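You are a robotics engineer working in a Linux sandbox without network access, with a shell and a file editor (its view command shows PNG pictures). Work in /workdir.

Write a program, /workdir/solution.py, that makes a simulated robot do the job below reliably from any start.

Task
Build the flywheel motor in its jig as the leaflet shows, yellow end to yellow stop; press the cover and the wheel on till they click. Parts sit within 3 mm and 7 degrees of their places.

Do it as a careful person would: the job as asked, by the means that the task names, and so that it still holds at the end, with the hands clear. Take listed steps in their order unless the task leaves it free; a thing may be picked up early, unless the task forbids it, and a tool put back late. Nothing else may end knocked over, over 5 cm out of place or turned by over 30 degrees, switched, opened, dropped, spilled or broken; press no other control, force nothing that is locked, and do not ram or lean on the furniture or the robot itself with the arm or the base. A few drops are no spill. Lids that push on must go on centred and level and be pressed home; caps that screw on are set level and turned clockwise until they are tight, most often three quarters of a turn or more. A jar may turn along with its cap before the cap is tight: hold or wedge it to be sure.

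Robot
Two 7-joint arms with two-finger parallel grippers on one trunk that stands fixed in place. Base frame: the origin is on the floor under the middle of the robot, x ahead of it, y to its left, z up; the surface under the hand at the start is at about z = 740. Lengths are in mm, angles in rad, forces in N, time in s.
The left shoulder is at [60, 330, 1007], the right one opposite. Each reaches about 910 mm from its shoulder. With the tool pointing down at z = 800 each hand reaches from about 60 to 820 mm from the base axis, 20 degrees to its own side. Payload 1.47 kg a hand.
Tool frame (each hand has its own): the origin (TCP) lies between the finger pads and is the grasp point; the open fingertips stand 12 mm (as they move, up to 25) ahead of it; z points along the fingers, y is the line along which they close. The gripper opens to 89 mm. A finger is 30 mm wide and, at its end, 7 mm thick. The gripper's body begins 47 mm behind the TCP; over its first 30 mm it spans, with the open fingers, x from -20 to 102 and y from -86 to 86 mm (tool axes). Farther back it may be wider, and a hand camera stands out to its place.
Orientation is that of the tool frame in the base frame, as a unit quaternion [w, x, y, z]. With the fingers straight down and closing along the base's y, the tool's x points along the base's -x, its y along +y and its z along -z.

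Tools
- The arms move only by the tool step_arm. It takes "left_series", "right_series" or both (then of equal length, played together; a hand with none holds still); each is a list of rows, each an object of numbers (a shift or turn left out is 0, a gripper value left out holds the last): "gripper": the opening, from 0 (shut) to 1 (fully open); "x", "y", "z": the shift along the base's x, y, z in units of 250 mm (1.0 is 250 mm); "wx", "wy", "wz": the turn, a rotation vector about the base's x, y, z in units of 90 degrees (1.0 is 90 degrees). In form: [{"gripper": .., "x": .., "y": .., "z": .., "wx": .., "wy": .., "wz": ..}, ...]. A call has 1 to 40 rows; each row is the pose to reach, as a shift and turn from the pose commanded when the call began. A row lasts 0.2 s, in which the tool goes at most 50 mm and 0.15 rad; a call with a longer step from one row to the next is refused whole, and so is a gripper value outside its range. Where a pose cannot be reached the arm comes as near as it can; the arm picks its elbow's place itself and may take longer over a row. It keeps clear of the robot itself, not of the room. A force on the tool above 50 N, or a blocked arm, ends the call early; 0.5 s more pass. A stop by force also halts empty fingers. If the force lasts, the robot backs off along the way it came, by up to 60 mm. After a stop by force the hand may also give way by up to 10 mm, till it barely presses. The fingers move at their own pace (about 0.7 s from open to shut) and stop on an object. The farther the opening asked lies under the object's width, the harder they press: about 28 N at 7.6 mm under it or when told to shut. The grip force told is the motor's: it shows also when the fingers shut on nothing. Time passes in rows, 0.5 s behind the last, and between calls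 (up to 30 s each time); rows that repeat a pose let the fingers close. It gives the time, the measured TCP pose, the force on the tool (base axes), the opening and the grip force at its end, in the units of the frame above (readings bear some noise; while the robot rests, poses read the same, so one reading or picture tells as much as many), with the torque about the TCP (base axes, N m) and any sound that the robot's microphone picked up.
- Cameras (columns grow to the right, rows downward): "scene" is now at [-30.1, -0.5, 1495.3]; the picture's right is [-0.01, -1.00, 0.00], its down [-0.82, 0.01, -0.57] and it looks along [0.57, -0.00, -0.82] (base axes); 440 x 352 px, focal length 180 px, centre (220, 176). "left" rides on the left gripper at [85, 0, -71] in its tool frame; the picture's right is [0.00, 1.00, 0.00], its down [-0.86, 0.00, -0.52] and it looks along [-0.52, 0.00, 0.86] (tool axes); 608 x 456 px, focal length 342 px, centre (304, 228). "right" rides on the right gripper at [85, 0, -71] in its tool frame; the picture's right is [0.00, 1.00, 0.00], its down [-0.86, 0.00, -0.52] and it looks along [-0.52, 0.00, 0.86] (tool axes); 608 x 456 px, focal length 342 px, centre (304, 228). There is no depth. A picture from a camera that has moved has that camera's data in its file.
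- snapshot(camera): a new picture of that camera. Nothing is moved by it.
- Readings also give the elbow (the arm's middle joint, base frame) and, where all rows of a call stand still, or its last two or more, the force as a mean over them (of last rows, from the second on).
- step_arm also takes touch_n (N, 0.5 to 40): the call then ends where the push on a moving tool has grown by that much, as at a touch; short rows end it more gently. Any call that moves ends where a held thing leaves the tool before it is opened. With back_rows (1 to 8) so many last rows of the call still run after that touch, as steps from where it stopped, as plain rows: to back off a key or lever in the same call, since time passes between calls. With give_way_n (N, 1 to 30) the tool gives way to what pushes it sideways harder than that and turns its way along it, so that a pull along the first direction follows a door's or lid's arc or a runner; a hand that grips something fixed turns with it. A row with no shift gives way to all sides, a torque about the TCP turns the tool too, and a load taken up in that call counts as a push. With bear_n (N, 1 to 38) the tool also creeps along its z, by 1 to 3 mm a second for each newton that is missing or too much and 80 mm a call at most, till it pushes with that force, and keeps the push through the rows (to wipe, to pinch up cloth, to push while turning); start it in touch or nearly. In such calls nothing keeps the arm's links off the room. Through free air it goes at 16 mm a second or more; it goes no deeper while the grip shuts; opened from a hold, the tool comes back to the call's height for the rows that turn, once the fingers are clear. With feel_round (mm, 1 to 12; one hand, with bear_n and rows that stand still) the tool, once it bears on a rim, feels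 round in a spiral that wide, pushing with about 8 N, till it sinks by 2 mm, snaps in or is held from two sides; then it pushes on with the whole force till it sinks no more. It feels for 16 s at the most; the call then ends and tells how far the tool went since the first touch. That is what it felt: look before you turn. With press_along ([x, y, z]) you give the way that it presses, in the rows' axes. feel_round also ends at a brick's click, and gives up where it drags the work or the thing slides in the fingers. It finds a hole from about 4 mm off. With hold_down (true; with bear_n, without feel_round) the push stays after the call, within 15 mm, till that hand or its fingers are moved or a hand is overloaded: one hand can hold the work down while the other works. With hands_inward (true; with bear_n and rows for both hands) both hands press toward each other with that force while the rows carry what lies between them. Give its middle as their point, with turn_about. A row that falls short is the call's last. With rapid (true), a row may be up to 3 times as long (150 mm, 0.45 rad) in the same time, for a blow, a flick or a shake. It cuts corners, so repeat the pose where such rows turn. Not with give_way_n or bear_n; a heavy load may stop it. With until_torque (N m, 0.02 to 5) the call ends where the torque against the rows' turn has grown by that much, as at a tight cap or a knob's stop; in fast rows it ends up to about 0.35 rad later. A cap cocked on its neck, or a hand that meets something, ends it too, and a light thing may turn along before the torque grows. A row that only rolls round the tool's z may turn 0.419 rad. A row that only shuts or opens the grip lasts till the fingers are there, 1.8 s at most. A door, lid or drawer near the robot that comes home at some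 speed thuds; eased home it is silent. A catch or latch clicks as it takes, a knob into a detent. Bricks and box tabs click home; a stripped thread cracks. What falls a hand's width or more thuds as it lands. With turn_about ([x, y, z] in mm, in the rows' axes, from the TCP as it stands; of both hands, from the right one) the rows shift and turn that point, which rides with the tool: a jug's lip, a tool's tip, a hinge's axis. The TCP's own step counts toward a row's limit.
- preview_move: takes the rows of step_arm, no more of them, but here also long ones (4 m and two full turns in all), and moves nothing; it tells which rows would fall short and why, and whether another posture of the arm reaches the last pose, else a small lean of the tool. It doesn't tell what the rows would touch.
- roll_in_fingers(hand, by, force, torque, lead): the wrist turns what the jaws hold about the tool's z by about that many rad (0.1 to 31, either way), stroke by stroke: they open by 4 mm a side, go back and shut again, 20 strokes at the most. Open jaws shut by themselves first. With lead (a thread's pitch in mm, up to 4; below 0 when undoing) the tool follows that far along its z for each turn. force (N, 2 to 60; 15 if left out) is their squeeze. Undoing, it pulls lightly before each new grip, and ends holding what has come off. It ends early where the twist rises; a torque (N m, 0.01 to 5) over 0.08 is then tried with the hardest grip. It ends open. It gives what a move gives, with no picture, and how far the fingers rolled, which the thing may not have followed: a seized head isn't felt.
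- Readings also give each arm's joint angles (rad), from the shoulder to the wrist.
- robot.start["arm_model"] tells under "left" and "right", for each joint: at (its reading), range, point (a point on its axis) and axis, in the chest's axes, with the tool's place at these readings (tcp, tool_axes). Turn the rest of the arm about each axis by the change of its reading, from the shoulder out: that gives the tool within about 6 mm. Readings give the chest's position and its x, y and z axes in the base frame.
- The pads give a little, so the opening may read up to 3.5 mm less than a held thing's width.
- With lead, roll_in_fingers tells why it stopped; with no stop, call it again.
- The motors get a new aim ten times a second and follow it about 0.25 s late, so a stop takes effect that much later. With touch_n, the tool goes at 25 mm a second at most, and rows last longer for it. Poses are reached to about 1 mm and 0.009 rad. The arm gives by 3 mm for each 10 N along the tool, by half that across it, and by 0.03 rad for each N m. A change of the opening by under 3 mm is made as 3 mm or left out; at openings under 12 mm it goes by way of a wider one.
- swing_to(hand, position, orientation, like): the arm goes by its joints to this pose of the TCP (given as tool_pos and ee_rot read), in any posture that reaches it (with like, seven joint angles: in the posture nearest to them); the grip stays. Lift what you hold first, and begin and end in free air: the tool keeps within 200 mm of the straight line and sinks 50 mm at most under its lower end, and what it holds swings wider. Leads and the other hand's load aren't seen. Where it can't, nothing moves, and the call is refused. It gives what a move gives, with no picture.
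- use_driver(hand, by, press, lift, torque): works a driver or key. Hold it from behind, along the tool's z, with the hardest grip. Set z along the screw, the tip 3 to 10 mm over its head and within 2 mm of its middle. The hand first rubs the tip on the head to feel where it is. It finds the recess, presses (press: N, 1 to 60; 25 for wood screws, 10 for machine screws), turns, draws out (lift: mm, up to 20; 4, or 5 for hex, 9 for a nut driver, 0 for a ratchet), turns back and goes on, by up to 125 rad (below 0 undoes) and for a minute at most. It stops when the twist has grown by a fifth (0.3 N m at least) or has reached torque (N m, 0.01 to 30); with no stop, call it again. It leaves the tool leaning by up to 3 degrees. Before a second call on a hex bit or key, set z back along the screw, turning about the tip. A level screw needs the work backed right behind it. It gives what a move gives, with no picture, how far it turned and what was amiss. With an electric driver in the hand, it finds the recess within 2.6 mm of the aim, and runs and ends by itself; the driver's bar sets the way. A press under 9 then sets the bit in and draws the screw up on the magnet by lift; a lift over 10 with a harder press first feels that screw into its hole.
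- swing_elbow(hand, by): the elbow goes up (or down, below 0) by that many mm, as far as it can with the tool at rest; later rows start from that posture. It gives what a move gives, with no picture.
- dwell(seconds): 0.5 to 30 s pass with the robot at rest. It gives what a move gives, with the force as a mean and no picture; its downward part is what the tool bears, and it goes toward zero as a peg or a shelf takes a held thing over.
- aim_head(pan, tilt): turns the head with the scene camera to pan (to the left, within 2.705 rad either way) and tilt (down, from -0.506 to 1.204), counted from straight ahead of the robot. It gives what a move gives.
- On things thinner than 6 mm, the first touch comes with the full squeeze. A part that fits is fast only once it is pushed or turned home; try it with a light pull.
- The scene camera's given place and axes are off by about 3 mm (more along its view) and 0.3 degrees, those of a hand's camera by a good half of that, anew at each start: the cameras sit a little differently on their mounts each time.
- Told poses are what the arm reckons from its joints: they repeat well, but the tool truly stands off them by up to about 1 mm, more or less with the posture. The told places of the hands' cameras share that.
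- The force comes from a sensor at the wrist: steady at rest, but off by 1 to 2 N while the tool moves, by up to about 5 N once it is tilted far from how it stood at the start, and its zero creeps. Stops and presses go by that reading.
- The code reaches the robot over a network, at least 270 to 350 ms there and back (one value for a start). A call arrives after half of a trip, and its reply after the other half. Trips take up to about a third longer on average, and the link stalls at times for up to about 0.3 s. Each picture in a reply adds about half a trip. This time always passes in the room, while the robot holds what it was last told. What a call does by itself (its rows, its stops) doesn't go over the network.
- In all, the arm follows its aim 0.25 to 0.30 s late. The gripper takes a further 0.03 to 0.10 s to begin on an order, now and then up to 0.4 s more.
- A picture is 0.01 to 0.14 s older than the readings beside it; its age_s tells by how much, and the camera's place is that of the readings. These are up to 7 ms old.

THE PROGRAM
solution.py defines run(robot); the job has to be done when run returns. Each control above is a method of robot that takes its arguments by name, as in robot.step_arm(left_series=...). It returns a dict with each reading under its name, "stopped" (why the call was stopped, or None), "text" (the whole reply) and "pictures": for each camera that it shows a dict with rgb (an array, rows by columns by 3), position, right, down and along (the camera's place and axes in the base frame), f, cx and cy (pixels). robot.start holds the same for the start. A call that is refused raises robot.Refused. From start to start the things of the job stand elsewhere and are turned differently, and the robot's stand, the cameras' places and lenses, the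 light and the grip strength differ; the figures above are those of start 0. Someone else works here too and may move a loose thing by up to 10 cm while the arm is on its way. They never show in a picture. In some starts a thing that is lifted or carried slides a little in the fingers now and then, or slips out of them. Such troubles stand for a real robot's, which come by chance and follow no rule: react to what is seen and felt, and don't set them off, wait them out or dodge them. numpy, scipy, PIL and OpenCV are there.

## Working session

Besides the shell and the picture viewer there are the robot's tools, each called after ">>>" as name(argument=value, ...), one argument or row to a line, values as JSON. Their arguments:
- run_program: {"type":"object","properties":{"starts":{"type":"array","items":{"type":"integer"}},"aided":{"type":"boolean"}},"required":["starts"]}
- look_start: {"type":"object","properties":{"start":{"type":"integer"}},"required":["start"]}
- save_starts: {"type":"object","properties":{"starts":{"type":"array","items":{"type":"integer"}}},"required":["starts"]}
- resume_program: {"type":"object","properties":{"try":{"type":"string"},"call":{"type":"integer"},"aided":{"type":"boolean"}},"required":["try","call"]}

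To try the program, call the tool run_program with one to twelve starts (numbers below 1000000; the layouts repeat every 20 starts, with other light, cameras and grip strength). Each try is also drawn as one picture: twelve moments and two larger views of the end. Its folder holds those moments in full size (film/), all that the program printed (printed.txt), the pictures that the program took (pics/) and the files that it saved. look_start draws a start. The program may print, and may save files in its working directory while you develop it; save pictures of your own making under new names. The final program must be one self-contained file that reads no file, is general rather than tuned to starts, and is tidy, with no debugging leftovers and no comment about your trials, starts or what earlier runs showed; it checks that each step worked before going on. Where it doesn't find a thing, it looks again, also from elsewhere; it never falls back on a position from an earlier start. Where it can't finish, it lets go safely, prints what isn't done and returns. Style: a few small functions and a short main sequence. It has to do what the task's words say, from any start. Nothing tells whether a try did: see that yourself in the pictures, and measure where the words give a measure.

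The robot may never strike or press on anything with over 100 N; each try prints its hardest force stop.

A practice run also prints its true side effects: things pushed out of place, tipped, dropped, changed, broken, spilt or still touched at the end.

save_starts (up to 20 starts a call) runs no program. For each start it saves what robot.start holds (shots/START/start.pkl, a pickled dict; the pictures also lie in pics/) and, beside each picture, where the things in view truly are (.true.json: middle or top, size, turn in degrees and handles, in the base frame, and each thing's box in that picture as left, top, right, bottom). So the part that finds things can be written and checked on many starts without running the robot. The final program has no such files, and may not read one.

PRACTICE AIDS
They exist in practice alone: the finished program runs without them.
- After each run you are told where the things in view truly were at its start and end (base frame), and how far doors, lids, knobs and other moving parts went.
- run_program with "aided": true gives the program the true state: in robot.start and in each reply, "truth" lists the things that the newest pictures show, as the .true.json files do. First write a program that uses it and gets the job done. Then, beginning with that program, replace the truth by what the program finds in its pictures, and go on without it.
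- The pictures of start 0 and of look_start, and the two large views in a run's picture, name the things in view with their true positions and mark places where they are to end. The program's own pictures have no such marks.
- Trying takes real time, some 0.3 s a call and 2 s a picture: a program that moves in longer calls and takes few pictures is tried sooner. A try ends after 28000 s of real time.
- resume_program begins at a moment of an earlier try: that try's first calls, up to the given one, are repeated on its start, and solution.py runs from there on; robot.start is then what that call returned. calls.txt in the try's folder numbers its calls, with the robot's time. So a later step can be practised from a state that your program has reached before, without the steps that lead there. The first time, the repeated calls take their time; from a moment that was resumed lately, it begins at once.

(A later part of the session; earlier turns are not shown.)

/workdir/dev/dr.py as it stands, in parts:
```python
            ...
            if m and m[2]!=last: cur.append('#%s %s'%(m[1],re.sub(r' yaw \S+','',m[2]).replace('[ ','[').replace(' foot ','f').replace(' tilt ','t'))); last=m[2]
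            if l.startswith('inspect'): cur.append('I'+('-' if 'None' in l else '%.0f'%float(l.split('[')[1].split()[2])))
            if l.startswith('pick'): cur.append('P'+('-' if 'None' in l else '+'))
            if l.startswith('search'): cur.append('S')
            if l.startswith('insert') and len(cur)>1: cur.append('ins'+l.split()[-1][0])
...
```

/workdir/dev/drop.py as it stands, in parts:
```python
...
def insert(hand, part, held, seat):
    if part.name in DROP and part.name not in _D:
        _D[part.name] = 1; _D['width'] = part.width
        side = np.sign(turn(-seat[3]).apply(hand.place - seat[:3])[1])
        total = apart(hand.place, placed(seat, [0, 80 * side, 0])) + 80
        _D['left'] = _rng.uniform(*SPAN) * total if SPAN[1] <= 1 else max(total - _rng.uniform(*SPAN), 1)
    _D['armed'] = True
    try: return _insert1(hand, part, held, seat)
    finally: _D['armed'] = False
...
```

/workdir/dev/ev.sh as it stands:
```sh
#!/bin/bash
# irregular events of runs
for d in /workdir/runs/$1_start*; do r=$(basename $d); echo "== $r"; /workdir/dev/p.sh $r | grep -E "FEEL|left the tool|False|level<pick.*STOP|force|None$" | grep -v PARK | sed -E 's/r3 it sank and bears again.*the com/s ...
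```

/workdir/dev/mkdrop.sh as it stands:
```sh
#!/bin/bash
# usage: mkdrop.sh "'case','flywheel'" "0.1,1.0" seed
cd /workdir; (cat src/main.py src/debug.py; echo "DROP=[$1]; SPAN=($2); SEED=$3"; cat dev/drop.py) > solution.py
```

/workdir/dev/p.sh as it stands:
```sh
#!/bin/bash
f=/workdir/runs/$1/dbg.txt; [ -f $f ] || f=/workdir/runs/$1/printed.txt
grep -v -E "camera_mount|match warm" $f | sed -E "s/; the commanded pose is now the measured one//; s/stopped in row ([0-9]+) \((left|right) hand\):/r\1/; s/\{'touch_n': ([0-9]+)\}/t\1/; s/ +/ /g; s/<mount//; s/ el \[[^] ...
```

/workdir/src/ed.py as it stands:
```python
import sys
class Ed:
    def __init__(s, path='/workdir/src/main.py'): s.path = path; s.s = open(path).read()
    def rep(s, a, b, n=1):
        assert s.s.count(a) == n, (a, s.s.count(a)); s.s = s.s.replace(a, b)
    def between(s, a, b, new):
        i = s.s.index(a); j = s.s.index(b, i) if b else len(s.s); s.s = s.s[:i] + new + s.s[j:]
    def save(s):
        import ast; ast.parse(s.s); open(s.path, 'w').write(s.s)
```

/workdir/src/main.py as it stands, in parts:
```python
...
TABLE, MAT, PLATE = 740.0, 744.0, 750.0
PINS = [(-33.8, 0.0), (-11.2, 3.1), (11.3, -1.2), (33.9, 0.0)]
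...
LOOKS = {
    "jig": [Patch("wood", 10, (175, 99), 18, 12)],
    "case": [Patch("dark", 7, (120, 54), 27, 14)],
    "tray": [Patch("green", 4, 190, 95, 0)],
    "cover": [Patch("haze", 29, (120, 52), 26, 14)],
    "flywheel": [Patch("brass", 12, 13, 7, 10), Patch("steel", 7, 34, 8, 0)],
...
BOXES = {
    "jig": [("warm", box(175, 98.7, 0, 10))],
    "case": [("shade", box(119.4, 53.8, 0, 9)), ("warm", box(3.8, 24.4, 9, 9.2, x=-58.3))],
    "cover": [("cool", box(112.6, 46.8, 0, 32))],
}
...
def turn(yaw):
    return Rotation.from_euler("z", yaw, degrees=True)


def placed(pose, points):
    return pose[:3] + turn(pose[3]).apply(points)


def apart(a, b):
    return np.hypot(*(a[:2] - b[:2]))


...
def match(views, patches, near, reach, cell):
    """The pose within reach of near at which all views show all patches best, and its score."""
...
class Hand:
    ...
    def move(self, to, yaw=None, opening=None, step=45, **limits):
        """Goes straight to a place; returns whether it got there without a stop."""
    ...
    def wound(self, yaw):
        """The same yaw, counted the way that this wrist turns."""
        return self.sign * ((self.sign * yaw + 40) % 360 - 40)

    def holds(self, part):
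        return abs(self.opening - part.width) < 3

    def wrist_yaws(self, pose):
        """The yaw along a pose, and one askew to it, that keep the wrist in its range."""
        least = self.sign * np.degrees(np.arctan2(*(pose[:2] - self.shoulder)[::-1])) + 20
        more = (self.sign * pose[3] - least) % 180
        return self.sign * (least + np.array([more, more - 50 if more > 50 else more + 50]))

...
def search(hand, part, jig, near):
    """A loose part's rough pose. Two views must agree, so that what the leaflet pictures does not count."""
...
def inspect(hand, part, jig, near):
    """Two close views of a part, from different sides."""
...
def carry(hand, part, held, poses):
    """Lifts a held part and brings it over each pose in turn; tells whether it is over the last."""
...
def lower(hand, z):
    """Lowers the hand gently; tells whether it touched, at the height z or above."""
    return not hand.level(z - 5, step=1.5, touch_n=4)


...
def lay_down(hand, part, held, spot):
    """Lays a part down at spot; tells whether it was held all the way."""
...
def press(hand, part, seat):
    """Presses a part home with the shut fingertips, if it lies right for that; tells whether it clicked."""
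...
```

>>> run_program(
  starts=[132,133,134,135,136,137,138,139,146,147,148,141],
  aided=true,
)

```text
start 132: the program ran to its end; ended at 484 s after 225 calls; force stops 0; side effects: none; picture: runs/026_start132/film.png
truly, at the start (base frame, mm): motor case middle [707.0, 221.0, 755.0], turned 67.0 degrees; flywheel middle [651.0, -160.0, 751.0], turned -79.0 degrees; double gear middle [664.0, -219.0, 750.0], turned -39.0 degrees; double gear middle [584.0, -175.0, 750.0], turned 1.0 degrees; drive gear middle [673.0, -278.0, 757.0], turned 41.0 degrees; collar middle [594.0, -230.0, 750.0], turned -79.0 degrees; motor cover middle [486.0, 181.0, 756.0], turned 173.0 degrees; road wheel middle [606.0, -287.0, 751.0], turned -79.0 degrees; gear tray middle [630.0, -226.0, 748.0], turned -79.0 degrees
truly, at the end (base frame, mm): motor case middle [601.0, 10.0, 765.0], turned -90.0 degrees; double gear middle [599.0, -2.0, 772.0], turned -38.0 degrees; double gear middle [604.0, 21.0, 767.0], turned 1.0 degrees; drive gear middle [600.0, -24.0, 784.0], turned 40.0 degrees; motor cover middle [601.0, 10.0, 769.0], turned -90.0 degrees; road wheel middle [600.0, -24.0, 794.0], turned -79.0 degrees

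start 133: the program ran to its end; ended at 512 s after 244 calls; force stops 0; side effects: none; picture: runs/026_start133/film.png
truly, at the start (base frame, mm): motor case middle [411.0, 84.0, 755.0], turned -129.0 degrees; flywheel middle [596.0, -161.0, 751.0], turned -106.0 degrees; double gear middle [582.0, -219.0, 750.0], turned -66.0 degrees; double gear middle [530.0, -144.0, 750.0], turned -26.0 degrees; drive gear middle [563.0, -276.0, 757.0], turned 14.0 degrees; collar middle [514.0, -197.0, 750.0], turned -106.0 degrees; motor cover middle [589.0, 315.0, 756.0], turned 57.0 degrees; road wheel middle [499.0, -254.0, 751.0], turned -106.0 degrees; gear tray middle [548.0, -210.0, 748.0], turned -106.0 degrees; leaflet middle [830.0, 99.0, 873.0], turned -89.0 degrees
truly, at the end (base frame, mm): motor case middle [551.0, 60.0, 765.0], turned -90.0 degrees; motor cover middle [551.0, 60.0, 769.0], turned -90.0 degrees; road wheel middle [551.0, 26.0, 794.0], turned -105.0 degrees

start 134: the program ran to its end; ended at 473 s after 236 calls; force stops 0; side effects: none; picture: runs/026_start134/film.png
truly, at the start (base frame, mm): motor case middle [673.0, 247.0, 755.0], turned 9.0 degrees; flywheel middle [675.0, -178.0, 751.0], turned -98.0 degrees; double gear middle [668.0, -237.0, 750.0], turned -58.0 degrees; double gear middle [607.0, -170.0, 750.0], turned -18.0 degrees; drive gear middle [657.0, -296.0, 757.0], turned 22.0 degrees; collar middle [598.0, -225.0, 750.0], turned -98.0 degrees; motor cover middle [479.0, 223.0, 756.0], turned -129.0 degrees; road wheel middle [591.0, -283.0, 751.0], turned -98.0 degrees; gear tray middle [634.0, -232.0, 748.0], turned -98.0 degrees
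truly, at the end (base frame, mm): motor case middle [600.0, 9.0, 765.0], turned -90.0 degrees; double gear middle [603.0, 20.0, 767.0], turned -65.0 degrees; double gear middle [599.0, -2.0, 772.0], turned -18.0 degrees; drive gear middle [600.0, -25.0, 784.0], turned 21.0 degrees; motor cover middle [600.0, 9.0, 769.0], turned -90.0 degrees; road wheel middle [434.0, -23.0, 747.0], turned -45.0 degrees
Stopped: the wheel is not to be found. Not mounted: wheel

start 135: the program ran to its end; ended at 481 s after 229 calls; force stops 0; side effects: none; picture: runs/026_start135/film.png
truly, at the start (base frame, mm): motor case middle [527.0, 246.0, 755.0], turned -109.0 degrees; flywheel middle [541.0, -271.0, 751.0], turned -101.0 degrees; double gear middle [532.0, -330.0, 750.0], turned -61.0 degrees; double gear middle [474.0, -260.0, 750.0], turned -21.0 degrees; drive gear middle [518.0, -389.0, 757.0], turned 19.0 degrees; collar middle [463.0, -314.0, 750.0], turned -101.0 degrees; motor cover middle [499.0, 76.0, 756.0], turned 50.0 degrees; road wheel middle [453.0, -372.0, 751.0], turned -101.0 degrees; gear tray middle [497.0, -324.0, 748.0], turned -101.0 degrees; leaflet middle [804.0, -39.0, 873.0], turned -92.0 degrees
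truly, at the end (base frame, mm): motor case middle [550.0, -90.0, 765.0], turned -90.0 degrees; flywheel middle [551.0, -56.0, 761.0], turned -100.0 degrees; double gear middle [554.0, -79.0, 767.0], turned -62.0 degrees; double gear middle [549.0, -102.0, 772.0], turned -21.0 degrees; collar middle [550.0, -56.0, 775.0], turned -102.0 degrees; motor cover middle [550.0, -90.0, 769.0], turned -90.0 degrees; road wheel middle [550.0, -125.0, 794.0], turned -102.0 degrees; gear tray middle [498.0, -324.0, 748.0], turned -101.0 degrees

start 136: the program ran to its end; ended at 492 s after 221 calls; force stops 0; side effects: none; picture: runs/026_start136/film.png
truly, at the start (base frame, mm): motor case middle [608.0, 138.0, 755.0], turned 104.0 degrees; flywheel middle [569.0, -271.0, 751.0], turned -97.0 degrees; double gear middle [563.0, -331.0, 750.0], turned -57.0 degrees; double gear middle [501.0, -264.0, 750.0], turned -17.0 degrees; drive gear middle [553.0, -390.0, 757.0], turned 23.0 degrees; collar middle [493.0, -318.0, 750.0], turned -97.0 degrees; motor cover middle [457.0, 219.0, 756.0], turned 75.0 degrees; road wheel middle [487.0, -377.0, 751.0], turned -97.0 degrees; gear tray middle [529.0, -326.0, 748.0], turned -97.0 degrees; blue cub middle [519.0, -700.0, 762.0], turned -90.0 degrees
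truly, at the end (base frame, mm): motor case middle [550.0, -40.0, 765.0], turned -90.0 degrees; flywheel middle [550.0, -6.0, 761.0], turned -98.0 degrees; double gear middle [554.0, -29.0, 767.0], turned -58.0 degrees; double gear middle [549.0, -51.0, 772.0], turned -18.0 degrees; motor cover middle [550.0, -40.0, 769.0], turned -90.0 degrees; road wheel middle [550.0, -75.0, 794.0], turned -98.0 degrees

start 137: the program ran to its end; ended at 512 s after 232 calls; force stops 0; side effects: none; picture: runs/026_start137/film.png
truly, at the start (base frame, mm): motor case middle [665.0, 140.0, 755.0], turned -81.0 degrees; flywheel middle [596.0, -268.0, 751.0], turned -78.0 degrees; double gear middle [611.0, -326.0, 750.0], turned -38.0 degrees; double gear middle [530.0, -284.0, 750.0], turned 2.0 degrees; drive gear middle [621.0, -385.0, 757.0], turned 42.0 degrees; collar middle [541.0, -338.0, 750.0], turned -78.0 degrees; motor cover middle [437.0, 65.0, 756.0], turned 119.0 degrees; road wheel middle [555.0, -395.0, 751.0], turned -78.0 degrees; gear tray middle [577.0, -333.0, 748.0], turned -78.0 degrees; leaflet middle [844.0, -63.0, 873.0], turned -89.0 degrees
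truly, at the end (base frame, mm): motor case middle [550.0, -40.0, 765.0], turned -90.0 degrees; flywheel middle [550.0, -6.0, 761.0], turned -77.0 degrees; double gear middle [549.0, -51.0, 772.0], turned -37.0 degrees; double gear middle [554.0, -29.0, 767.0], turned 3.0 degrees; motor cover middle [550.0, -40.0, 769.0], turned -90.0 degrees; road wheel middle [551.0, -74.0, 794.0], turned -78.0 degrees

start 138: the program ran to its end; ended at 452 s after 227 calls; force stops 0; side effects: none; picture: runs/026_start138/film.png
truly, at the start (base frame, mm): motor case middle [466.0, 101.0, 755.0], turned -44.0 degrees; flywheel middle [641.0, -203.0, 751.0], turned -90.0 degrees; double gear middle [644.0, -263.0, 750.0], turned -50.0 degrees; double gear middle [573.0, -206.0, 750.0], turned -10.0 degrees; drive gear middle [641.0, -323.0, 757.0], turned 30.0 degrees; collar middle [573.0, -261.0, 750.0], turned -90.0 degrees; motor cover middle [582.0, 254.0, 756.0], turned -54.0 degrees; road wheel middle [574.0, -320.0, 751.0], turned -90.0 degrees; gear tray middle [609.0, -264.0, 748.0], turned -90.0 degrees
truly, at the end (base frame, mm): motor case middle [600.0, 10.0, 765.0], turned -90.0 degrees; double gear middle [599.0, -1.0, 772.0], turned -48.0 degrees; double gear middle [604.0, 21.0, 767.0], turned -10.0 degrees; drive gear middle [600.0, -24.0, 784.0], turned 31.0 degrees; motor cover middle [600.0, 10.0, 769.0], turned -90.0 degrees; road wheel middle [600.0, -24.0, 794.0], turned -90.0 degrees

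start 139: the program ran to its end; ended at 490 s after 231 calls; force stops 0; side effects: none; picture: runs/026_start139/film.png
truly, at the start (base frame, mm): motor case middle [533.0, 174.0, 755.0], turned 13.0 degrees; flywheel middle [578.0, -222.0, 751.0], turned -106.0 degrees; double gear middle [564.0, -280.0, 750.0], turned -66.0 degrees; double gear middle [512.0, -206.0, 750.0], turned -26.0 degrees; drive gear middle [545.0, -337.0, 757.0], turned 14.0 degrees; collar middle [496.0, -258.0, 750.0], turned -106.0 degrees; motor cover middle [422.0, 53.0, 756.0], turned 70.0 degrees; road wheel middle [481.0, -315.0, 751.0], turned -106.0 degrees; gear tray middle [530.0, -271.0, 748.0], turned -106.0 degrees
truly, at the end (base frame, mm): motor case middle [550.0, -40.0, 765.0], turned -90.0 degrees; flywheel middle [550.0, -6.0, 761.0], turned -107.0 degrees; double gear middle [549.0, -52.0, 772.0], turned -67.0 degrees; double gear middle [553.0, -29.0, 767.0], turned -25.0 degrees; motor cover middle [550.0, -40.0, 769.0], turned -90.0 degrees; road wheel middle [551.0, -74.0, 794.0], turned -106.0 degrees

start 146: the program ran to its end; ended at 474 s after 231 calls; force stops 0; side effects: none; picture: runs/026_start146/film.png
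truly, at the start (base frame, mm): motor case middle [556.0, 304.0, 755.0], turned 171.0 degrees; flywheel middle [549.0, -180.0, 751.0], turned -87.0 degrees; double gear middle [554.0, -240.0, 750.0], turned -47.0 degrees; double gear middle [481.0, -185.0, 750.0], turned -7.0 degrees; drive gear middle [555.0, -300.0, 757.0], turned 33.0 degrees; collar middle [483.0, -240.0, 750.0], turned -87.0 degrees; motor cover middle [407.0, 92.0, 756.0], turned 116.0 degrees; road wheel middle [488.0, -299.0, 751.0], turned -87.0 degrees; gear tray middle [519.0, -241.0, 748.0], turned -87.0 degrees; leaflet middle [793.0, 37.0, 873.0], turned -80.0 degrees
truly, at the end (base frame, mm): motor case middle [551.0, 60.0, 765.0], turned -90.0 degrees; motor cover middle [551.0, 60.0, 769.0], turned -90.0 degrees; road wheel middle [551.0, 26.0, 794.0], turned -87.0 degrees

start 147: the program ran to its end; ended at 469 s after 222 calls; force stops 0; side effects: none; picture: runs/026_start147/film.png
truly, at the start (base frame, mm): motor case middle [572.0, 229.0, 755.0], turned 103.0 degrees; flywheel middle [555.0, -205.0, 751.0], turned -98.0 degrees; double gear middle [549.0, -264.0, 750.0], turned -58.0 degrees; double gear middle [487.0, -197.0, 750.0], turned -18.0 degrees; drive gear middle [538.0, -323.0, 757.0], turned 22.0 degrees; collar middle [479.0, -252.0, 750.0], turned -98.0 degrees; motor cover middle [359.0, 198.0, 756.0], turned 109.0 degrees; road wheel middle [472.0, -310.0, 751.0], turned -98.0 degrees; gear tray middle [514.0, -259.0, 748.0], turned -98.0 degrees; leaflet middle [773.0, 11.0, 873.0], turned -99.0 degrees
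truly, at the end (base frame, mm): motor case middle [501.0, 10.0, 765.0], turned -90.0 degrees; motor cover middle [501.0, 10.0, 769.0], turned -90.0 degrees; road wheel middle [501.0, -24.0, 794.0], turned -98.0 degrees; gear tray middle [514.0, -259.0, 748.0], turned -98.0 degrees

start 148: the program ran to its end; ended at 503 s after 237 calls; force stops 0; side effects: none; picture: runs/026_start148/film.png
truly, at the start (base frame, mm): motor case middle [567.0, 331.0, 755.0], turned 102.0 degrees; flywheel middle [572.0, -117.0, 751.0], turned -69.0 degrees; double gear middle [596.0, -172.0, 750.0], turned -29.0 degrees; double gear middle [510.0, -144.0, 750.0], turned 11.0 degrees; drive gear middle [615.0, -230.0, 757.0], turned 51.0 degrees; collar middle [529.0, -195.0, 750.0], turned -69.0 degrees; motor cover middle [464.0, 40.0, 756.0], turned 164.0 degrees; road wheel middle [551.0, -250.0, 751.0], turned -69.0 degrees; gear tray middle [563.0, -185.0, 748.0], turned -69.0 degrees
truly, at the end (base frame, mm): motor case middle [601.0, 60.0, 765.0], turned -90.0 degrees; flywheel middle [600.0, 94.0, 761.0], turned -69.0 degrees; double gear middle [604.0, 71.0, 767.0], turned -28.0 degrees; double gear middle [600.0, 48.0, 772.0], turned 12.0 degrees; drive gear middle [601.0, 26.0, 784.0], turned 52.0 degrees; collar middle [600.0, 94.0, 775.0], turned -70.0 degrees; motor cover middle [601.0, 60.0, 769.0], turned -90.0 degrees; road wheel middle [601.0, 26.0, 794.0], turned -69.0 degrees

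start 141: the program ran to its end; ended at 466 s after 229 calls; force stops 0; side effects: none; picture: runs/026_start141/film.png
truly, at the start (base frame, mm): motor case middle [573.0, 144.0, 755.0], turned 103.0 degrees; flywheel middle [584.0, -246.0, 751.0], turned -94.0 degrees; double gear middle [581.0, -306.0, 750.0], turned -54.0 degrees; double gear middle [516.0, -243.0, 750.0], turned -14.0 degrees; drive gear middle [573.0, -366.0, 757.0], turned 26.0 degrees; collar middle [511.0, -298.0, 750.0], turned -94.0 degrees; motor cover middle [540.0, 279.0, 756.0], turned 8.0 degrees; road wheel middle [507.0, -356.0, 751.0], turned -94.0 degrees; gear tray middle [546.0, -303.0, 748.0], turned -94.0 degrees
truly, at the end (base frame, mm): motor case middle [550.0, -40.0, 765.0], turned -90.0 degrees; flywheel middle [551.0, -7.0, 761.0], turned -95.0 degrees; double gear middle [549.0, -52.0, 772.0], turned -55.0 degrees; double gear middle [553.0, -30.0, 767.0], turned -15.0 degrees; motor cover middle [550.0, -40.0, 769.0], turned -90.0 degrees; road wheel middle [551.0, -75.0, 794.0], turned -95.0 degrees
```

```bash
cd /workdir; sed -i 's/ | grep -v PARK/ | grep -v -E "PARK| look |FEEL.*sank"/' dev/ev.sh; dev/ev.sh 026 | tr '\n' '~' | sed 's/~==/ ==/g' | tr '~' '\n';  dev/p.sh 026_start134 | awk '/pick wheel/,/ZZZ/' | cut -c1-150 | head -40; for r in runs/026_start*; do grep -E " r [a-z ]+:level<lower" $r/dbg.txt | sed -E 's/.* r ([a-z ]{3}).* q ([-0-9.,]+) el.*/\2/' | cut -d, -f1,2 | tr '\n' ' '; echo; done
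```

```text
== 026_start132 == 026_start133
 measure collar None == 026_start134
 439 r wheel:carry<insert to [519.4 -22.8 833.8] yaw -90.1 err [-0.7 1. 0.2] op 0.0/16 STOP r13 the held thing left the tool 
 insert wheel False
 lay_down wheel False
 measure wheel None == 026_start135 == 026_start136 == 026_start137 == 026_start138 == 026_start139 == 026_start141 == 026_start146 == 026_start147 == 026_start148
 pick wheel [ 0.1 0.6 -25.83 0. ]
 436 r wheel:level<carry<insert to [ 591.8 -283.1 833.8] yaw -90.0 err [-0.2 -0.1 0.5] F [-0.3, 0.0, 0.2] op 46.4/28 
 439 r wheel:carry<insert to [519.4 -22.8 833.8] yaw -90.1 err [-0.7 1. 0.2] F [-0.1, 0.4, 0.0] op 0.0/16 STOP r13 the held thing left the tool 
 insert wheel False
 lay_down wheel False
 440 r wheel:level<travel<inspect to [518.7 -21.8 850. ] yaw -90.1 err [-0.3 -0.6 0. ] F [-0.3, -0.2, -0.2] op 0.0/20 
 443 r wheel:travel<inspect<locate to [518.7 -21.8 850. ] yaw -40.0 err [-0.2 -0.2 0.3] F [-0.4, -0.1, 0.1] op 88.8/0 
 look 47 wheel:inspect<locate TRUE [434 -23 747] foot 740 yaw -45 tilt 180
 446 r wheel:inspect<locate to [518.6 -21.9 850.1] yaw -90.0 err [ 0.2 -0. -0.1] F [-0.3, 0.2, 0.0] op 88.8/0 
 look 48 wheel:inspect<locate TRUE [434 -23 747] foot 740 yaw -45 tilt 180
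 measure wheel None
 450 r wheel:travel<search<locate to [ 645.6 -166.4 1000. ] yaw -90.0 err [-0.4 -0.3 0.1] F [-0.1, -0.1, 0.1] op 88.8/0 
 look 49 wheel:search<locate TRUE [434 -23 747] foot 740 yaw -45 tilt 180
 452 r wheel:travel<search<locate to [ 545.6 -166.4 1000. ] yaw -90.0 err [-0.5 -0.1 -0.3] F [-0.2, 0.0, 0.3] op 88.8/0 
 look 50 wheel:search<locate TRUE [434 -23 747] foot 740 yaw -45 tilt 180
 454 r wheel:travel<search<locate to [ 603.1 -64.6 1040. ] yaw -90.0 err [ 0.1 0.4 -0.2] F [-0.2, 0.0, 0.5] op 88.8/0 
 look 51 wheel:search<locate TRUE [434 -23 747] foot 740 yaw -45 tilt 180
 457 r wheel:travel<search<locate to [ 503.1 -64.6 1040. ] yaw -90.0 err [0.4 0.1 0.3] F [0.0, 0.1, 0.2] op 88.8/0 
 look 52 wheel:search<locate TRUE [434 -23 747] foot 740 yaw -45 tilt 180
 460 r wheel:travel<search<locate to [ 666.6 -268.2 1040. ] yaw -90.0 err [-0.2 0.3 -0.2] F [-0.2, 0.2, 0.1] op 88.8/0 
 look 53 wheel:search<locate TRUE [434 -23 747] foot 740 yaw -45 tilt 180
 462 r wheel:travel<search<locate to [ 566.6 -268.2 1040. ] yaw -90.0 err [ 0.8 -0.2 0.2] F [-0.1, -0.2, 0.1] op 88.8/0 
 look 54 wheel:search<locate TRUE [434 -23 747] foot 740 yaw -45 tilt 180
 464 r wheel:travel<search<locate to [ 575.5 -147.2 1060. ] yaw -90.0 err [-0.2 0.3 0.4] F [0.0, 0.0, 0.2] op 88.8/0 
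 look 55 wheel:search<locate TRUE [434 -23 747] foot 740 yaw -45 tilt 180
 467 r wheel:travel<search<locate to [ 475.5 -147.2 1060. ] yaw -90.0 err [ 0.3 -0. -0.2] F [-0.4, 0.1, 0.4] op 88.8/0 
 look 56 wheel:search<locate TRUE [434 -23 747] foot 740 yaw -45 tilt 180
 469 r :level<park to [ 475.6 -147.2 1059.9] yaw -90.0 err [ 0.4 -0.2 -0.1] F [-0.4, -0.1, 0.0] op 88.8/0 
 472 r :park to [ 420 -300 1180] yaw -45.0 err [-0.3 -0.4 0. ] F [0.1, 0.3, 0.2] op 88.8/0 
 473 PARK right [ 419.8 -299.9 1180.1] -45.0 [ 1.1 -0.5 -0.7 1.7 -0.3 1.8 -2. ] None
0.8,0.9 1.1,1.0 1.1,0.9 1.1,0.9 1.1,1.0 1.1,0.9 
1.2,1.0 1.2,0.9 1.2,0.8 1.3,0.8 1.2,1.0 1.2,0.8 
0.7,0.9 1.1,1.0 1.1,0.9 1.1,0.9 1.1,1.0 
1.3,0.8 1.3,0.8 1.2,0.7 2.8,-0.6 1.3,0.8 1.2,0.6 
1.3,0.8 1.3,0.8 1.2,0.7 1.3,0.7 1.3,0.8 2.8,-0.7 
1.3,0.9 1.3,0.8 1.3,0.8 1.3,0.7 1.3,0.8 1.3,0.7 
0.6,0.8 1.1,1.0 1.1,0.9 1.1,0.9 1.1,1.0 1.1,0.9 
1.3,0.8 1.2,0.8 1.3,0.8 1.3,0.8 1.2,0.8 1.3,0.7 
1.2,0.8 1.2,0.8 1.3,0.8 1.3,0.7 1.3,0.8 1.3,0.8 
1.2,1.0 1.2,0.9 1.2,0.8 1.3,0.8 1.2,0.9 1.3,0.9 
1.4,0.8 1.4,0.8 1.3,0.6 1.5,0.7 1.4,0.7 1.5,0.7 
1.0,1.1 1.1,1.1 1.0,1.0 1.1,1.0 1.0,1.1 1.1,1.0 
```

```bash
cd /workdir; cat dev/lg.py; python3 dev/lg.py 026_start134 44 45 47 48; ls runs/026_start134/film
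```

```text
import sys; sys.path.insert(0,'/workdir/src')
from lib import *
import main as S, glob
np.set_printoptions(precision=2,suppress=True,linewidth=200)
def log(run):
    L=pickle.load(open(glob.glob(f'/workdir/runs/{run}*')[0]+'/log.pkl' if '_' not in run else f'/workdir/runs/{run}/log.pkl','rb'))
    for c in L: c['rgb']=cv2.imdecode(c['png'],1)
    return L
def view(c): return S.View(c,c['place'],c['axes'],c['table'])
def label(c,i,g=0.7):
    im=gamma(c['rgb'],g).copy(); cv2.putText(im,f"{i} {c['tag'][:34]}",(5,20),0,0.7,(255,0,0),2); return im
if __name__=='__main__':
    L=log(sys.argv[1]); idx=[int(a) for a in sys.argv[2:]] or range(len(L))
    if len(idx)>9: save(cv2.resize(montage([label(L[i],i) for i in idx],6),None,fx=0.5,fy=0.5,interpolation=cv2.INTER_AREA),'a')
    else: save(cv2.resize(montage([label(L[i],i) for i in idx],3),None,fx=0.75,fy=0.75,interpolation=cv2.INTER_AREA),'a')
00_0s.png
01_14s.png
02_37s.png
03_63s.png
04_91s.png
05_117s.png
06_155s.png
07_195s.png
08_245s.png
09_320s.png
10_396s.png
11_473s.png
```

View /workdir/view/a.png

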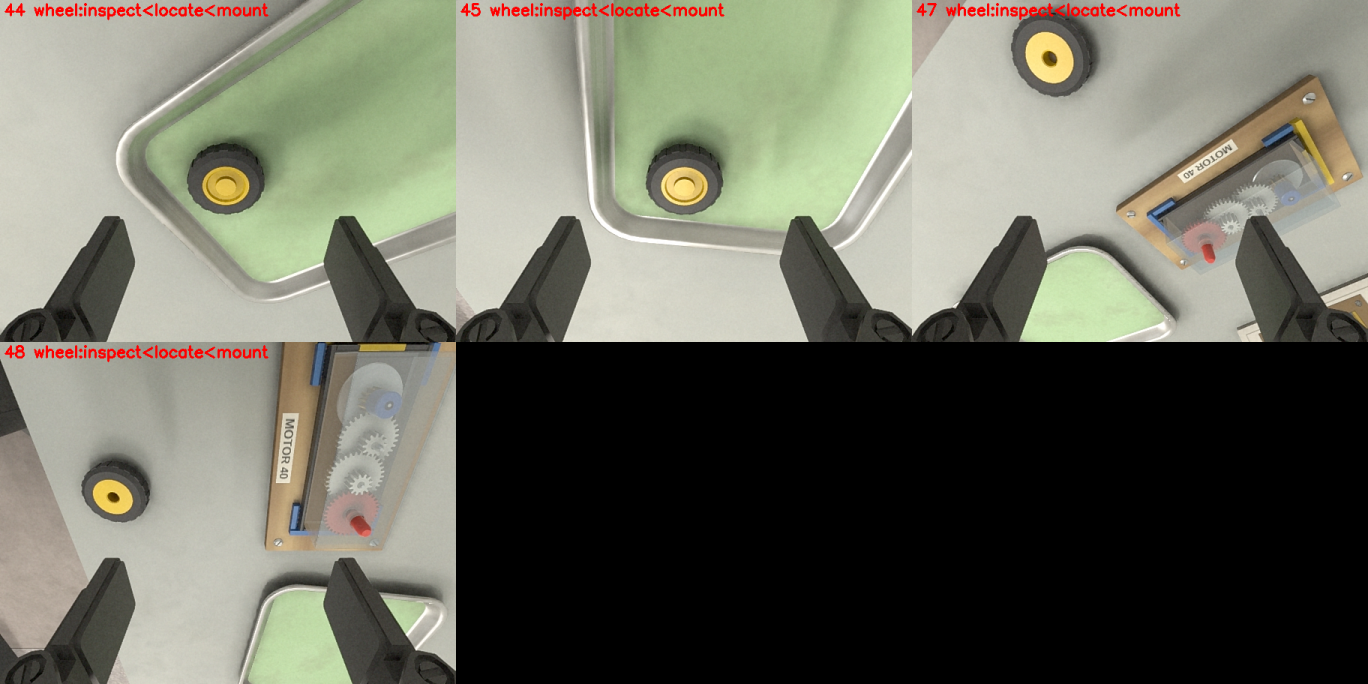

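```bash
cd /workdir/src; python3 - <<'EOF'
from ed import Ed
e = Ed()
e.between('# kind: what it looks like', 'HEIGHTS =', '''# kind: what it looks like; rest: the level it lies on; grip: the fingertips' height on it;
# width: where it is gripped; seat: its place in the case; low and high: the levels at which it
# clears what lies on the table and what stands in the jig.
Part = namedtuple("Part", "name kind side rest grip width seat low high snaps")
PARTS = [
    Part("case", "case", "left", TABLE, 1.5, 54, (0, 0, 0), 780, 780, False),
    Part("flywheel", "flywheel", "right", MAT, 6.5, 11, (*PINS[0], 3.6), 780, 789, False),
    Part("first gear", "gear", "right", MAT, 5.5, 11, (*PINS[1], 10.9), 780, 789, False),
    Part("second gear", "gear", "right", MAT, 5.5, 11, (*PINS[2], 16.2), 780, 789, False),
    Part("drive gear", "drive gear", "right", MAT, 11, 8, (*PINS[3], 20.8), 780, 794, False),
    Part("collar", "collar", "right", MAT, 4, 12, (*PINS[0], 18.8), 780, 794, False),
    Part("cover", "cover", "left", TABLE, 12, 47, (0, 0, 4.3), 770, 810, True),
    Part("wheel", "wheel", "right", MAT, 2, 46, (*PINS[3], 38.2), 768, 808, True),
]
''')
e.between('def carry(', 'def lower(', '''def carry(hand, part, held, way):
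    """Takes a held part from pose to pose, rising before each leg; tells whether it got to the last."""
    for pose in way:
        yaw = hand.wound(pose[3] - held[3])
        to = pose[:3] - turn(yaw).apply(held[:3])
        if hand.holds(part) and to[2] > hand.aim[2] + 2:
            hand.level(to[2], step=10)
        arrived = hand.holds(part) and hand.move(to, yaw, step=25)
    return arrived and hand.holds(part)


''')
e.rep('''    """Brings a held part in from the side and feels it into its seat; tells whether it got there."""
    side, z = np.sign(turn(-seat[3]).apply(hand.place - seat[:3])[1]), seat[2] - held[2]
    if not (carry(hand, part, held, [np.r_[placed(seat, [0, 80 * side, 0]), seat[3]], seat]) and lower(hand, z)):
        return False
''', '''    """Brings a held part in from the jig's side and feels it into its seat; tells whether it got there."""
    x, y, _ = turn(-seat[3]).apply(hand.place - seat[:3])
    way = [[np.clip(x, -130, 130), np.copysign(80, y), part.low], [0, np.copysign(75, y), part.low], [0, 0, part.high]]
    way, z = [np.r_[placed(seat * [1, 1, 0, 1], point), seat[3]] for point in way], seat[2] - held[2]
    if not (carry(hand, part, held, way) and lower(hand, z)):
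        return False
''')
e.between('def lay_down(', 'def press(', '''def lay_down(hand, part, held, spot):
    """Lays a part down at spot; tells whether it was held all the way."""
    level = max(part.high, hand.aim[2] + held[2] + 20) if apart(hand.place, spot) > 5 else part.low
    if carry(hand, part, np.r_[held[:3], 0], [np.r_[spot[:2], level, hand.wrist_yaws(spot)[0]]]):
        lower(hand, spot[2] - held[2])
    return hand.holds(part)


''')
e.save()
EOF
grep -n "def search" -A22 main.py
```

```text
469:def search(hand, part, jig, near):
470-    """A loose part's rough pose. Two views must agree, so that what the leaflet pictures does not count."""
471-    found, best = None, 0.5
472-    for dx, before, z, reach in (0, 50, 1000, 120), (-40, 160, 1040, 120), (0, -60, 1040, 220), (-100, 60, 1060, 260):
473-        x, y = hand.within_reach(near[:2] + [dx, -before * hand.sign])
474-        views = []
475-        for side in 50, -50:
476-            hand.travel([x + side, y, z], 90 * hand.sign, OPEN)
477-            views.append(hand.look())
478-            views[-1].hide(views[-1].project(placed(jig, box(120, 54, 10, 50))))
479-        oblong = part.kind in BOXES
480-        pose, score = match(views, LOOKS[part.kind], np.r_[near[:2], part.rest], reach + 160 * oblong, 4 if oblong else 2)
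481-        if score > best:
482-            found, best = pose, score
483-        if best > 0.6:
484-            break
485-    if found is None:
486-        raise Trouble(f"the {part.name} is not to be found")
487-    hand.park()
488-    return found
489-
490-
491-def inspect(hand, part, jig, near):
```

```bash
cd /workdir/src; python3 - <<'EOF'
from ed import Ed
e = Ed()
e.rep('780, 794, False),\n    Part("cover"', '780, 802, False),\n    Part("cover"')
e.rep('''    level = max(part.high, hand.aim[2] + held[2] + 20) if apart(hand.place, spot) > 5 else part.low
''', '''    level = max(part.high, hand.aim[2] + held[2] + 20)
''')
e.between('def measure(', '    if score < 0.4:\n        return None\n    if not oblong', '''def sight(views, part, near, reach, levels):
    """A part's best match on any of these levels, and its score."""
    cell = 3 if part.kind in BOXES else 1.5
    matches = [match(views, LOOKS[part.kind], np.r_[near[:2], z], reach, cell) for z in levels]
    return max(matches, key=lambda found: found[1])


def measure(views, part, near, flat):
    """A part's exact pose, or None if it is not near. Unless flat, it may lie askew on anything."""
    pose, score = sight(views, part, near, 70, [part.rest] if flat else TABLE + np.arange(0, 52, 5))
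''')
e.rep('''    if not oblong:
        return triangulate''', '''    if part.kind not in BOXES:
        return triangulate''')
e.rep('def search(hand, part, jig, near):', 'def search(hand, part, jig, near, flat):')
e.rep('''    found, best = None, 0.5
''', '''    found, best, levels = None, 0.5, [part.rest] if flat else [TABLE, TABLE + 8, TABLE + 16]
''')
e.rep('''        oblong = part.kind in BOXES
        pose, score = match(views, LOOKS[part.kind], np.r_[near[:2], part.rest], reach + 160 * oblong, 4 if oblong else 2)
''', '''        pose, score = sight(views, part, near, reach + 160 * (part.kind in BOXES), levels)
''')
e.between('    near = lost_at\n', '        if pose is not None and np.linalg', '''    near, flat = lost_at, lost_at is None
    for _ in range(6):
        if near is None:
            near = search(hand, part, jig, home if flat else lost_at, flat)
        pose = measure(inspect(hand, part, jig, near), part, near, flat)
''')
e.save()
EOF
cd ..; python3 - <<'EOF'
s=open('/workdir/dev/drop.py').read()
s=s.replace('''        side = np.sign(turn(-seat[3]).apply(hand.place - seat[:3])[1])
        total = apart(hand.place, placed(seat, [0, 80 * side, 0])) + 80
''','''        x, y, _ = turn(-seat[3]).apply(hand.place - seat[:3]); cx = np.clip(x, -130, 130)
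        total = np.hypot(x - cx, y - np.copysign(80, y)) + abs(cx) + 75
''')
open('/workdir/dev/drop.py','w').write(s)
s=open('/workdir/dev/dr.py').read()
s=s.replace("if l.startswith('inspect')","if l.startswith('measure')").replace("            if l.startswith('search')","            if l.startswith('lay_down') and len(cur)>1: cur.append('L'+l.split()[-1][0])\n            if 'level<straddle' in l and 'touch_n' in l: cur.append('.')\n            if l.startswith('search')")
open('/workdir/dev/dr.py','w').write(s)
EOF
dev/mkdrop.sh "'case','flywheel','first gear','second gear','drive gear','collar','cover','wheel'" "0.1,0.8" 1
```

```text
(no output)
```

>>> run_program(
  starts=[150,152,154,155,157,159],
  aided=true,
)

```text
start 150: the program ran to its end; ended at 1239 s after 618 calls; force stops 0; side effects: none; picture: runs/027_start150/film.png
truly, at the start (base frame, mm): motor case middle [563.0, 328.0, 755.0], turned 109.0 degrees; flywheel middle [607.0, -217.0, 751.0], turned -105.0 degrees; double gear middle [593.0, -275.0, 750.0], turned -65.0 degrees; double gear middle [541.0, -201.0, 750.0], turned -25.0 degrees; drive gear middle [574.0, -332.0, 757.0], turned 15.0 degrees; collar middle [525.0, -254.0, 750.0], turned -105.0 degrees; motor cover middle [429.0, 1.0, 756.0], turned 64.0 degrees; road wheel middle [510.0, -311.0, 751.0], turned -105.0 degrees; gear tray middle [559.0, -266.0, 748.0], turned -105.0 degrees; leaflet middle [827.0, 118.0, 873.0], turned -89.0 degrees; blue cub middle [519.0, -650.0, 762.0], turned -90.0 degrees
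truly, at the end (base frame, mm): motor case middle [551.0, 10.0, 765.0], turned -90.0 degrees; flywheel middle [551.0, 44.0, 761.0], turned -116.0 degrees; double gear middle [554.0, 21.0, 767.0], turned -69.0 degrees; double gear middle [549.0, -1.0, 772.0], turned -109.0 degrees; drive gear middle [550.0, -24.0, 784.0], turned 11.0 degrees; collar middle [551.0, 44.0, 775.0], turned -135.0 degrees; motor cover middle [443.0, 0.0, 764.0], turned -139.0 degrees; road wheel middle [550.0, -24.0, 794.0], turned -102.0 degrees
Stopped: end of practice. Not mounted: wheel

start 152: the program ran to its end; ended at 1205 s after 568 calls; force stops 0; side effects: none; picture: runs/027_start152/film.png
truly, at the start (base frame, mm): motor case middle [707.0, 221.0, 755.0], turned 67.0 degrees; flywheel middle [651.0, -160.0, 751.0], turned -79.0 degrees; double gear middle [664.0, -219.0, 750.0], turned -39.0 degrees; double gear middle [584.0, -175.0, 750.0], turned 1.0 degrees; drive gear middle [673.0, -278.0, 757.0], turned 41.0 degrees; collar middle [594.0, -230.0, 750.0], turned -79.0 degrees; motor cover middle [486.0, 181.0, 756.0], turned 173.0 degrees; road wheel middle [606.0, -287.0, 751.0], turned -79.0 degrees; blue cub middle [569.0, -650.0, 762.0], turned -90.0 degrees; yellow cub middle [569.0, -700.0, 762.0], turned -76.0 degrees; cub tray middle [570.0, -700.0, 748.0], turned -90.0 degrees
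truly, at the end (base frame, mm): motor case middle [601.0, 10.0, 765.0], turned -90.0 degrees; double gear middle [603.0, 21.0, 767.0], turned -35.0 degrees; double gear middle [599.0, -2.0, 772.0], turned 2.0 degrees; drive gear middle [601.0, -25.0, 784.0], turned 37.0 degrees; motor cover middle [601.0, 10.0, 769.0], turned -90.0 degrees; road wheel middle [601.0, -25.0, 794.0], turned -34.0 degrees
Stopped: end of practice. Not mounted: wheel

start 154: the program ran to its end; ended at 1241 s after 641 calls; force stops 0; side effects: none; picture: runs/027_start154/film.png
truly, at the start (base frame, mm): motor case middle [673.0, 247.0, 755.0], turned 9.0 degrees; flywheel middle [675.0, -178.0, 751.0], turned -98.0 degrees; double gear middle [668.0, -237.0, 750.0], turned -58.0 degrees; double gear middle [607.0, -170.0, 750.0], turned -18.0 degrees; drive gear middle [657.0, -296.0, 757.0], turned 22.0 degrees; collar middle [598.0, -225.0, 750.0], turned -98.0 degrees; motor cover middle [479.0, 223.0, 756.0], turned -129.0 degrees; road wheel middle [591.0, -283.0, 751.0], turned -98.0 degrees; gear tray middle [634.0, -232.0, 748.0], turned -98.0 degrees
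truly, at the end (base frame, mm): motor case middle [600.0, 10.0, 765.0], turned -90.0 degrees; double gear middle [599.0, -2.0, 772.0], turned -69.0 degrees; double gear middle [603.0, 21.0, 767.0], turned -27.0 degrees; drive gear middle [699.0, -111.0, 749.0], turned 77.0 degrees; motor cover middle [600.0, 10.0, 769.0], turned -90.0 degrees; road wheel middle [497.0, -184.0, 763.0], turned -90.0 degrees
Stopped: end of practice. Not mounted: wheel

start 155: the program ran to its end; ended at 382 s after 177 calls; force stops 0; side effects: none; picture: runs/027_start155/film.png
truly, at the start (base frame, mm): motor case middle [527.0, 246.0, 755.0], turned -109.0 degrees; flywheel middle [541.0, -271.0, 751.0], turned -101.0 degrees; double gear middle [532.0, -330.0, 750.0], turned -61.0 degrees; double gear middle [474.0, -260.0, 750.0], turned -21.0 degrees; drive gear middle [518.0, -389.0, 757.0], turned 19.0 degrees; collar middle [463.0, -314.0, 750.0], turned -101.0 degrees; motor cover middle [499.0, 76.0, 756.0], turned 50.0 degrees; road wheel middle [453.0, -372.0, 751.0], turned -101.0 degrees; gear tray middle [497.0, -324.0, 748.0], turned -101.0 degrees; leaflet middle [804.0, -39.0, 873.0], turned -92.0 degrees
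truly, at the end (base frame, mm): motor case middle [471.0, -55.0, 755.0], turned -91.0 degrees; flywheel middle [541.0, -271.0, 751.0], turned -101.0 degrees; double gear middle [532.0, -330.0, 750.0], turned -61.0 degrees; double gear middle [474.0, -260.0, 750.0], turned -21.0 degrees; drive gear middle [518.0, -389.0, 757.0], turned 19.0 degrees; collar middle [463.0, -314.0, 750.0], turned -101.0 degrees; motor cover middle [499.0, 76.0, 756.0], turned 50.0 degrees; road wheel middle [453.0, -372.0, 751.0], turned -101.0 degrees; gear tray middle [497.0, -324.0, 748.0], turned -101.0 degrees
Stopped: the case did not go on. Not mounted: case, flywheel, first gear, second gear, drive gear, collar, cover, wheel

start 157: the program ran to its end; ended at 367 s after 165 calls; force stops 0; side effects: none; picture: runs/027_start157/film.png
truly, at the start (base frame, mm): motor case middle [665.0, 140.0, 755.0], turned -81.0 degrees; flywheel middle [596.0, -268.0, 751.0], turned -78.0 degrees; double gear middle [611.0, -326.0, 750.0], turned -38.0 degrees; double gear middle [530.0, -284.0, 750.0], turned 2.0 degrees; drive gear middle [621.0, -385.0, 757.0], turned 42.0 degrees; collar middle [541.0, -338.0, 750.0], turned -78.0 degrees; motor cover middle [437.0, 65.0, 756.0], turned 119.0 degrees; road wheel middle [555.0, -395.0, 751.0], turned -78.0 degrees; gear tray middle [577.0, -333.0, 748.0], turned -78.0 degrees
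truly, at the end (base frame, mm): motor case middle [628.0, 9.0, 755.0], turned -89.0 degrees; flywheel middle [596.0, -268.0, 751.0], turned -78.0 degrees; double gear middle [611.0, -326.0, 750.0], turned -38.0 degrees; double gear middle [530.0, -284.0, 750.0], turned 2.0 degrees; drive gear middle [621.0, -385.0, 757.0], turned 42.0 degrees; collar middle [541.0, -338.0, 750.0], turned -78.0 degrees; motor cover middle [437.0, 65.0, 756.0], turned 119.0 degrees; road wheel middle [555.0, -395.0, 751.0], turned -78.0 degrees
Stopped: the case did not go on. Not mounted: case, flywheel, first gear, second gear, drive gear, collar, cover, wheel

start 159: the program ran to its end; ended at 367 s after 160 calls; force stops 0; side effects: none; picture: runs/027_start159/film.png
truly, at the start (base frame, mm): motor case middle [533.0, 174.0, 755.0], turned 13.0 degrees; flywheel middle [578.0, -222.0, 751.0], turned -106.0 degrees; double gear middle [564.0, -280.0, 750.0], turned -66.0 degrees; double gear middle [512.0, -206.0, 750.0], turned -26.0 degrees; drive gear middle [545.0, -337.0, 757.0], turned 14.0 degrees; collar middle [496.0, -258.0, 750.0], turned -106.0 degrees; motor cover middle [422.0, 53.0, 756.0], turned 70.0 degrees; road wheel middle [481.0, -315.0, 751.0], turned -106.0 degrees; gear tray middle [530.0, -271.0, 748.0], turned -106.0 degrees; leaflet middle [800.0, 53.0, 873.0], turned -87.0 degrees
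truly, at the end (base frame, mm): motor case middle [464.0, -44.0, 755.0], turned -87.0 degrees; flywheel middle [578.0, -222.0, 751.0], turned -106.0 degrees; double gear middle [564.0, -280.0, 750.0], turned -66.0 degrees; double gear middle [512.0, -206.0, 750.0], turned -26.0 degrees; drive gear middle [545.0, -337.0, 757.0], turned 14.0 degrees; collar middle [496.0, -258.0, 750.0], turned -106.0 degrees; motor cover middle [422.0, 53.0, 756.0], turned 70.0 degrees; road wheel middle [481.0, -315.0, 751.0], turned -106.0 degrees; gear tray middle [530.0, -271.0, 748.0], turned -106.0 degrees
Stopped: the case did not go on. Not mounted: case, flywheel, first gear, second gear, drive gear, collar, cover, wheel
```

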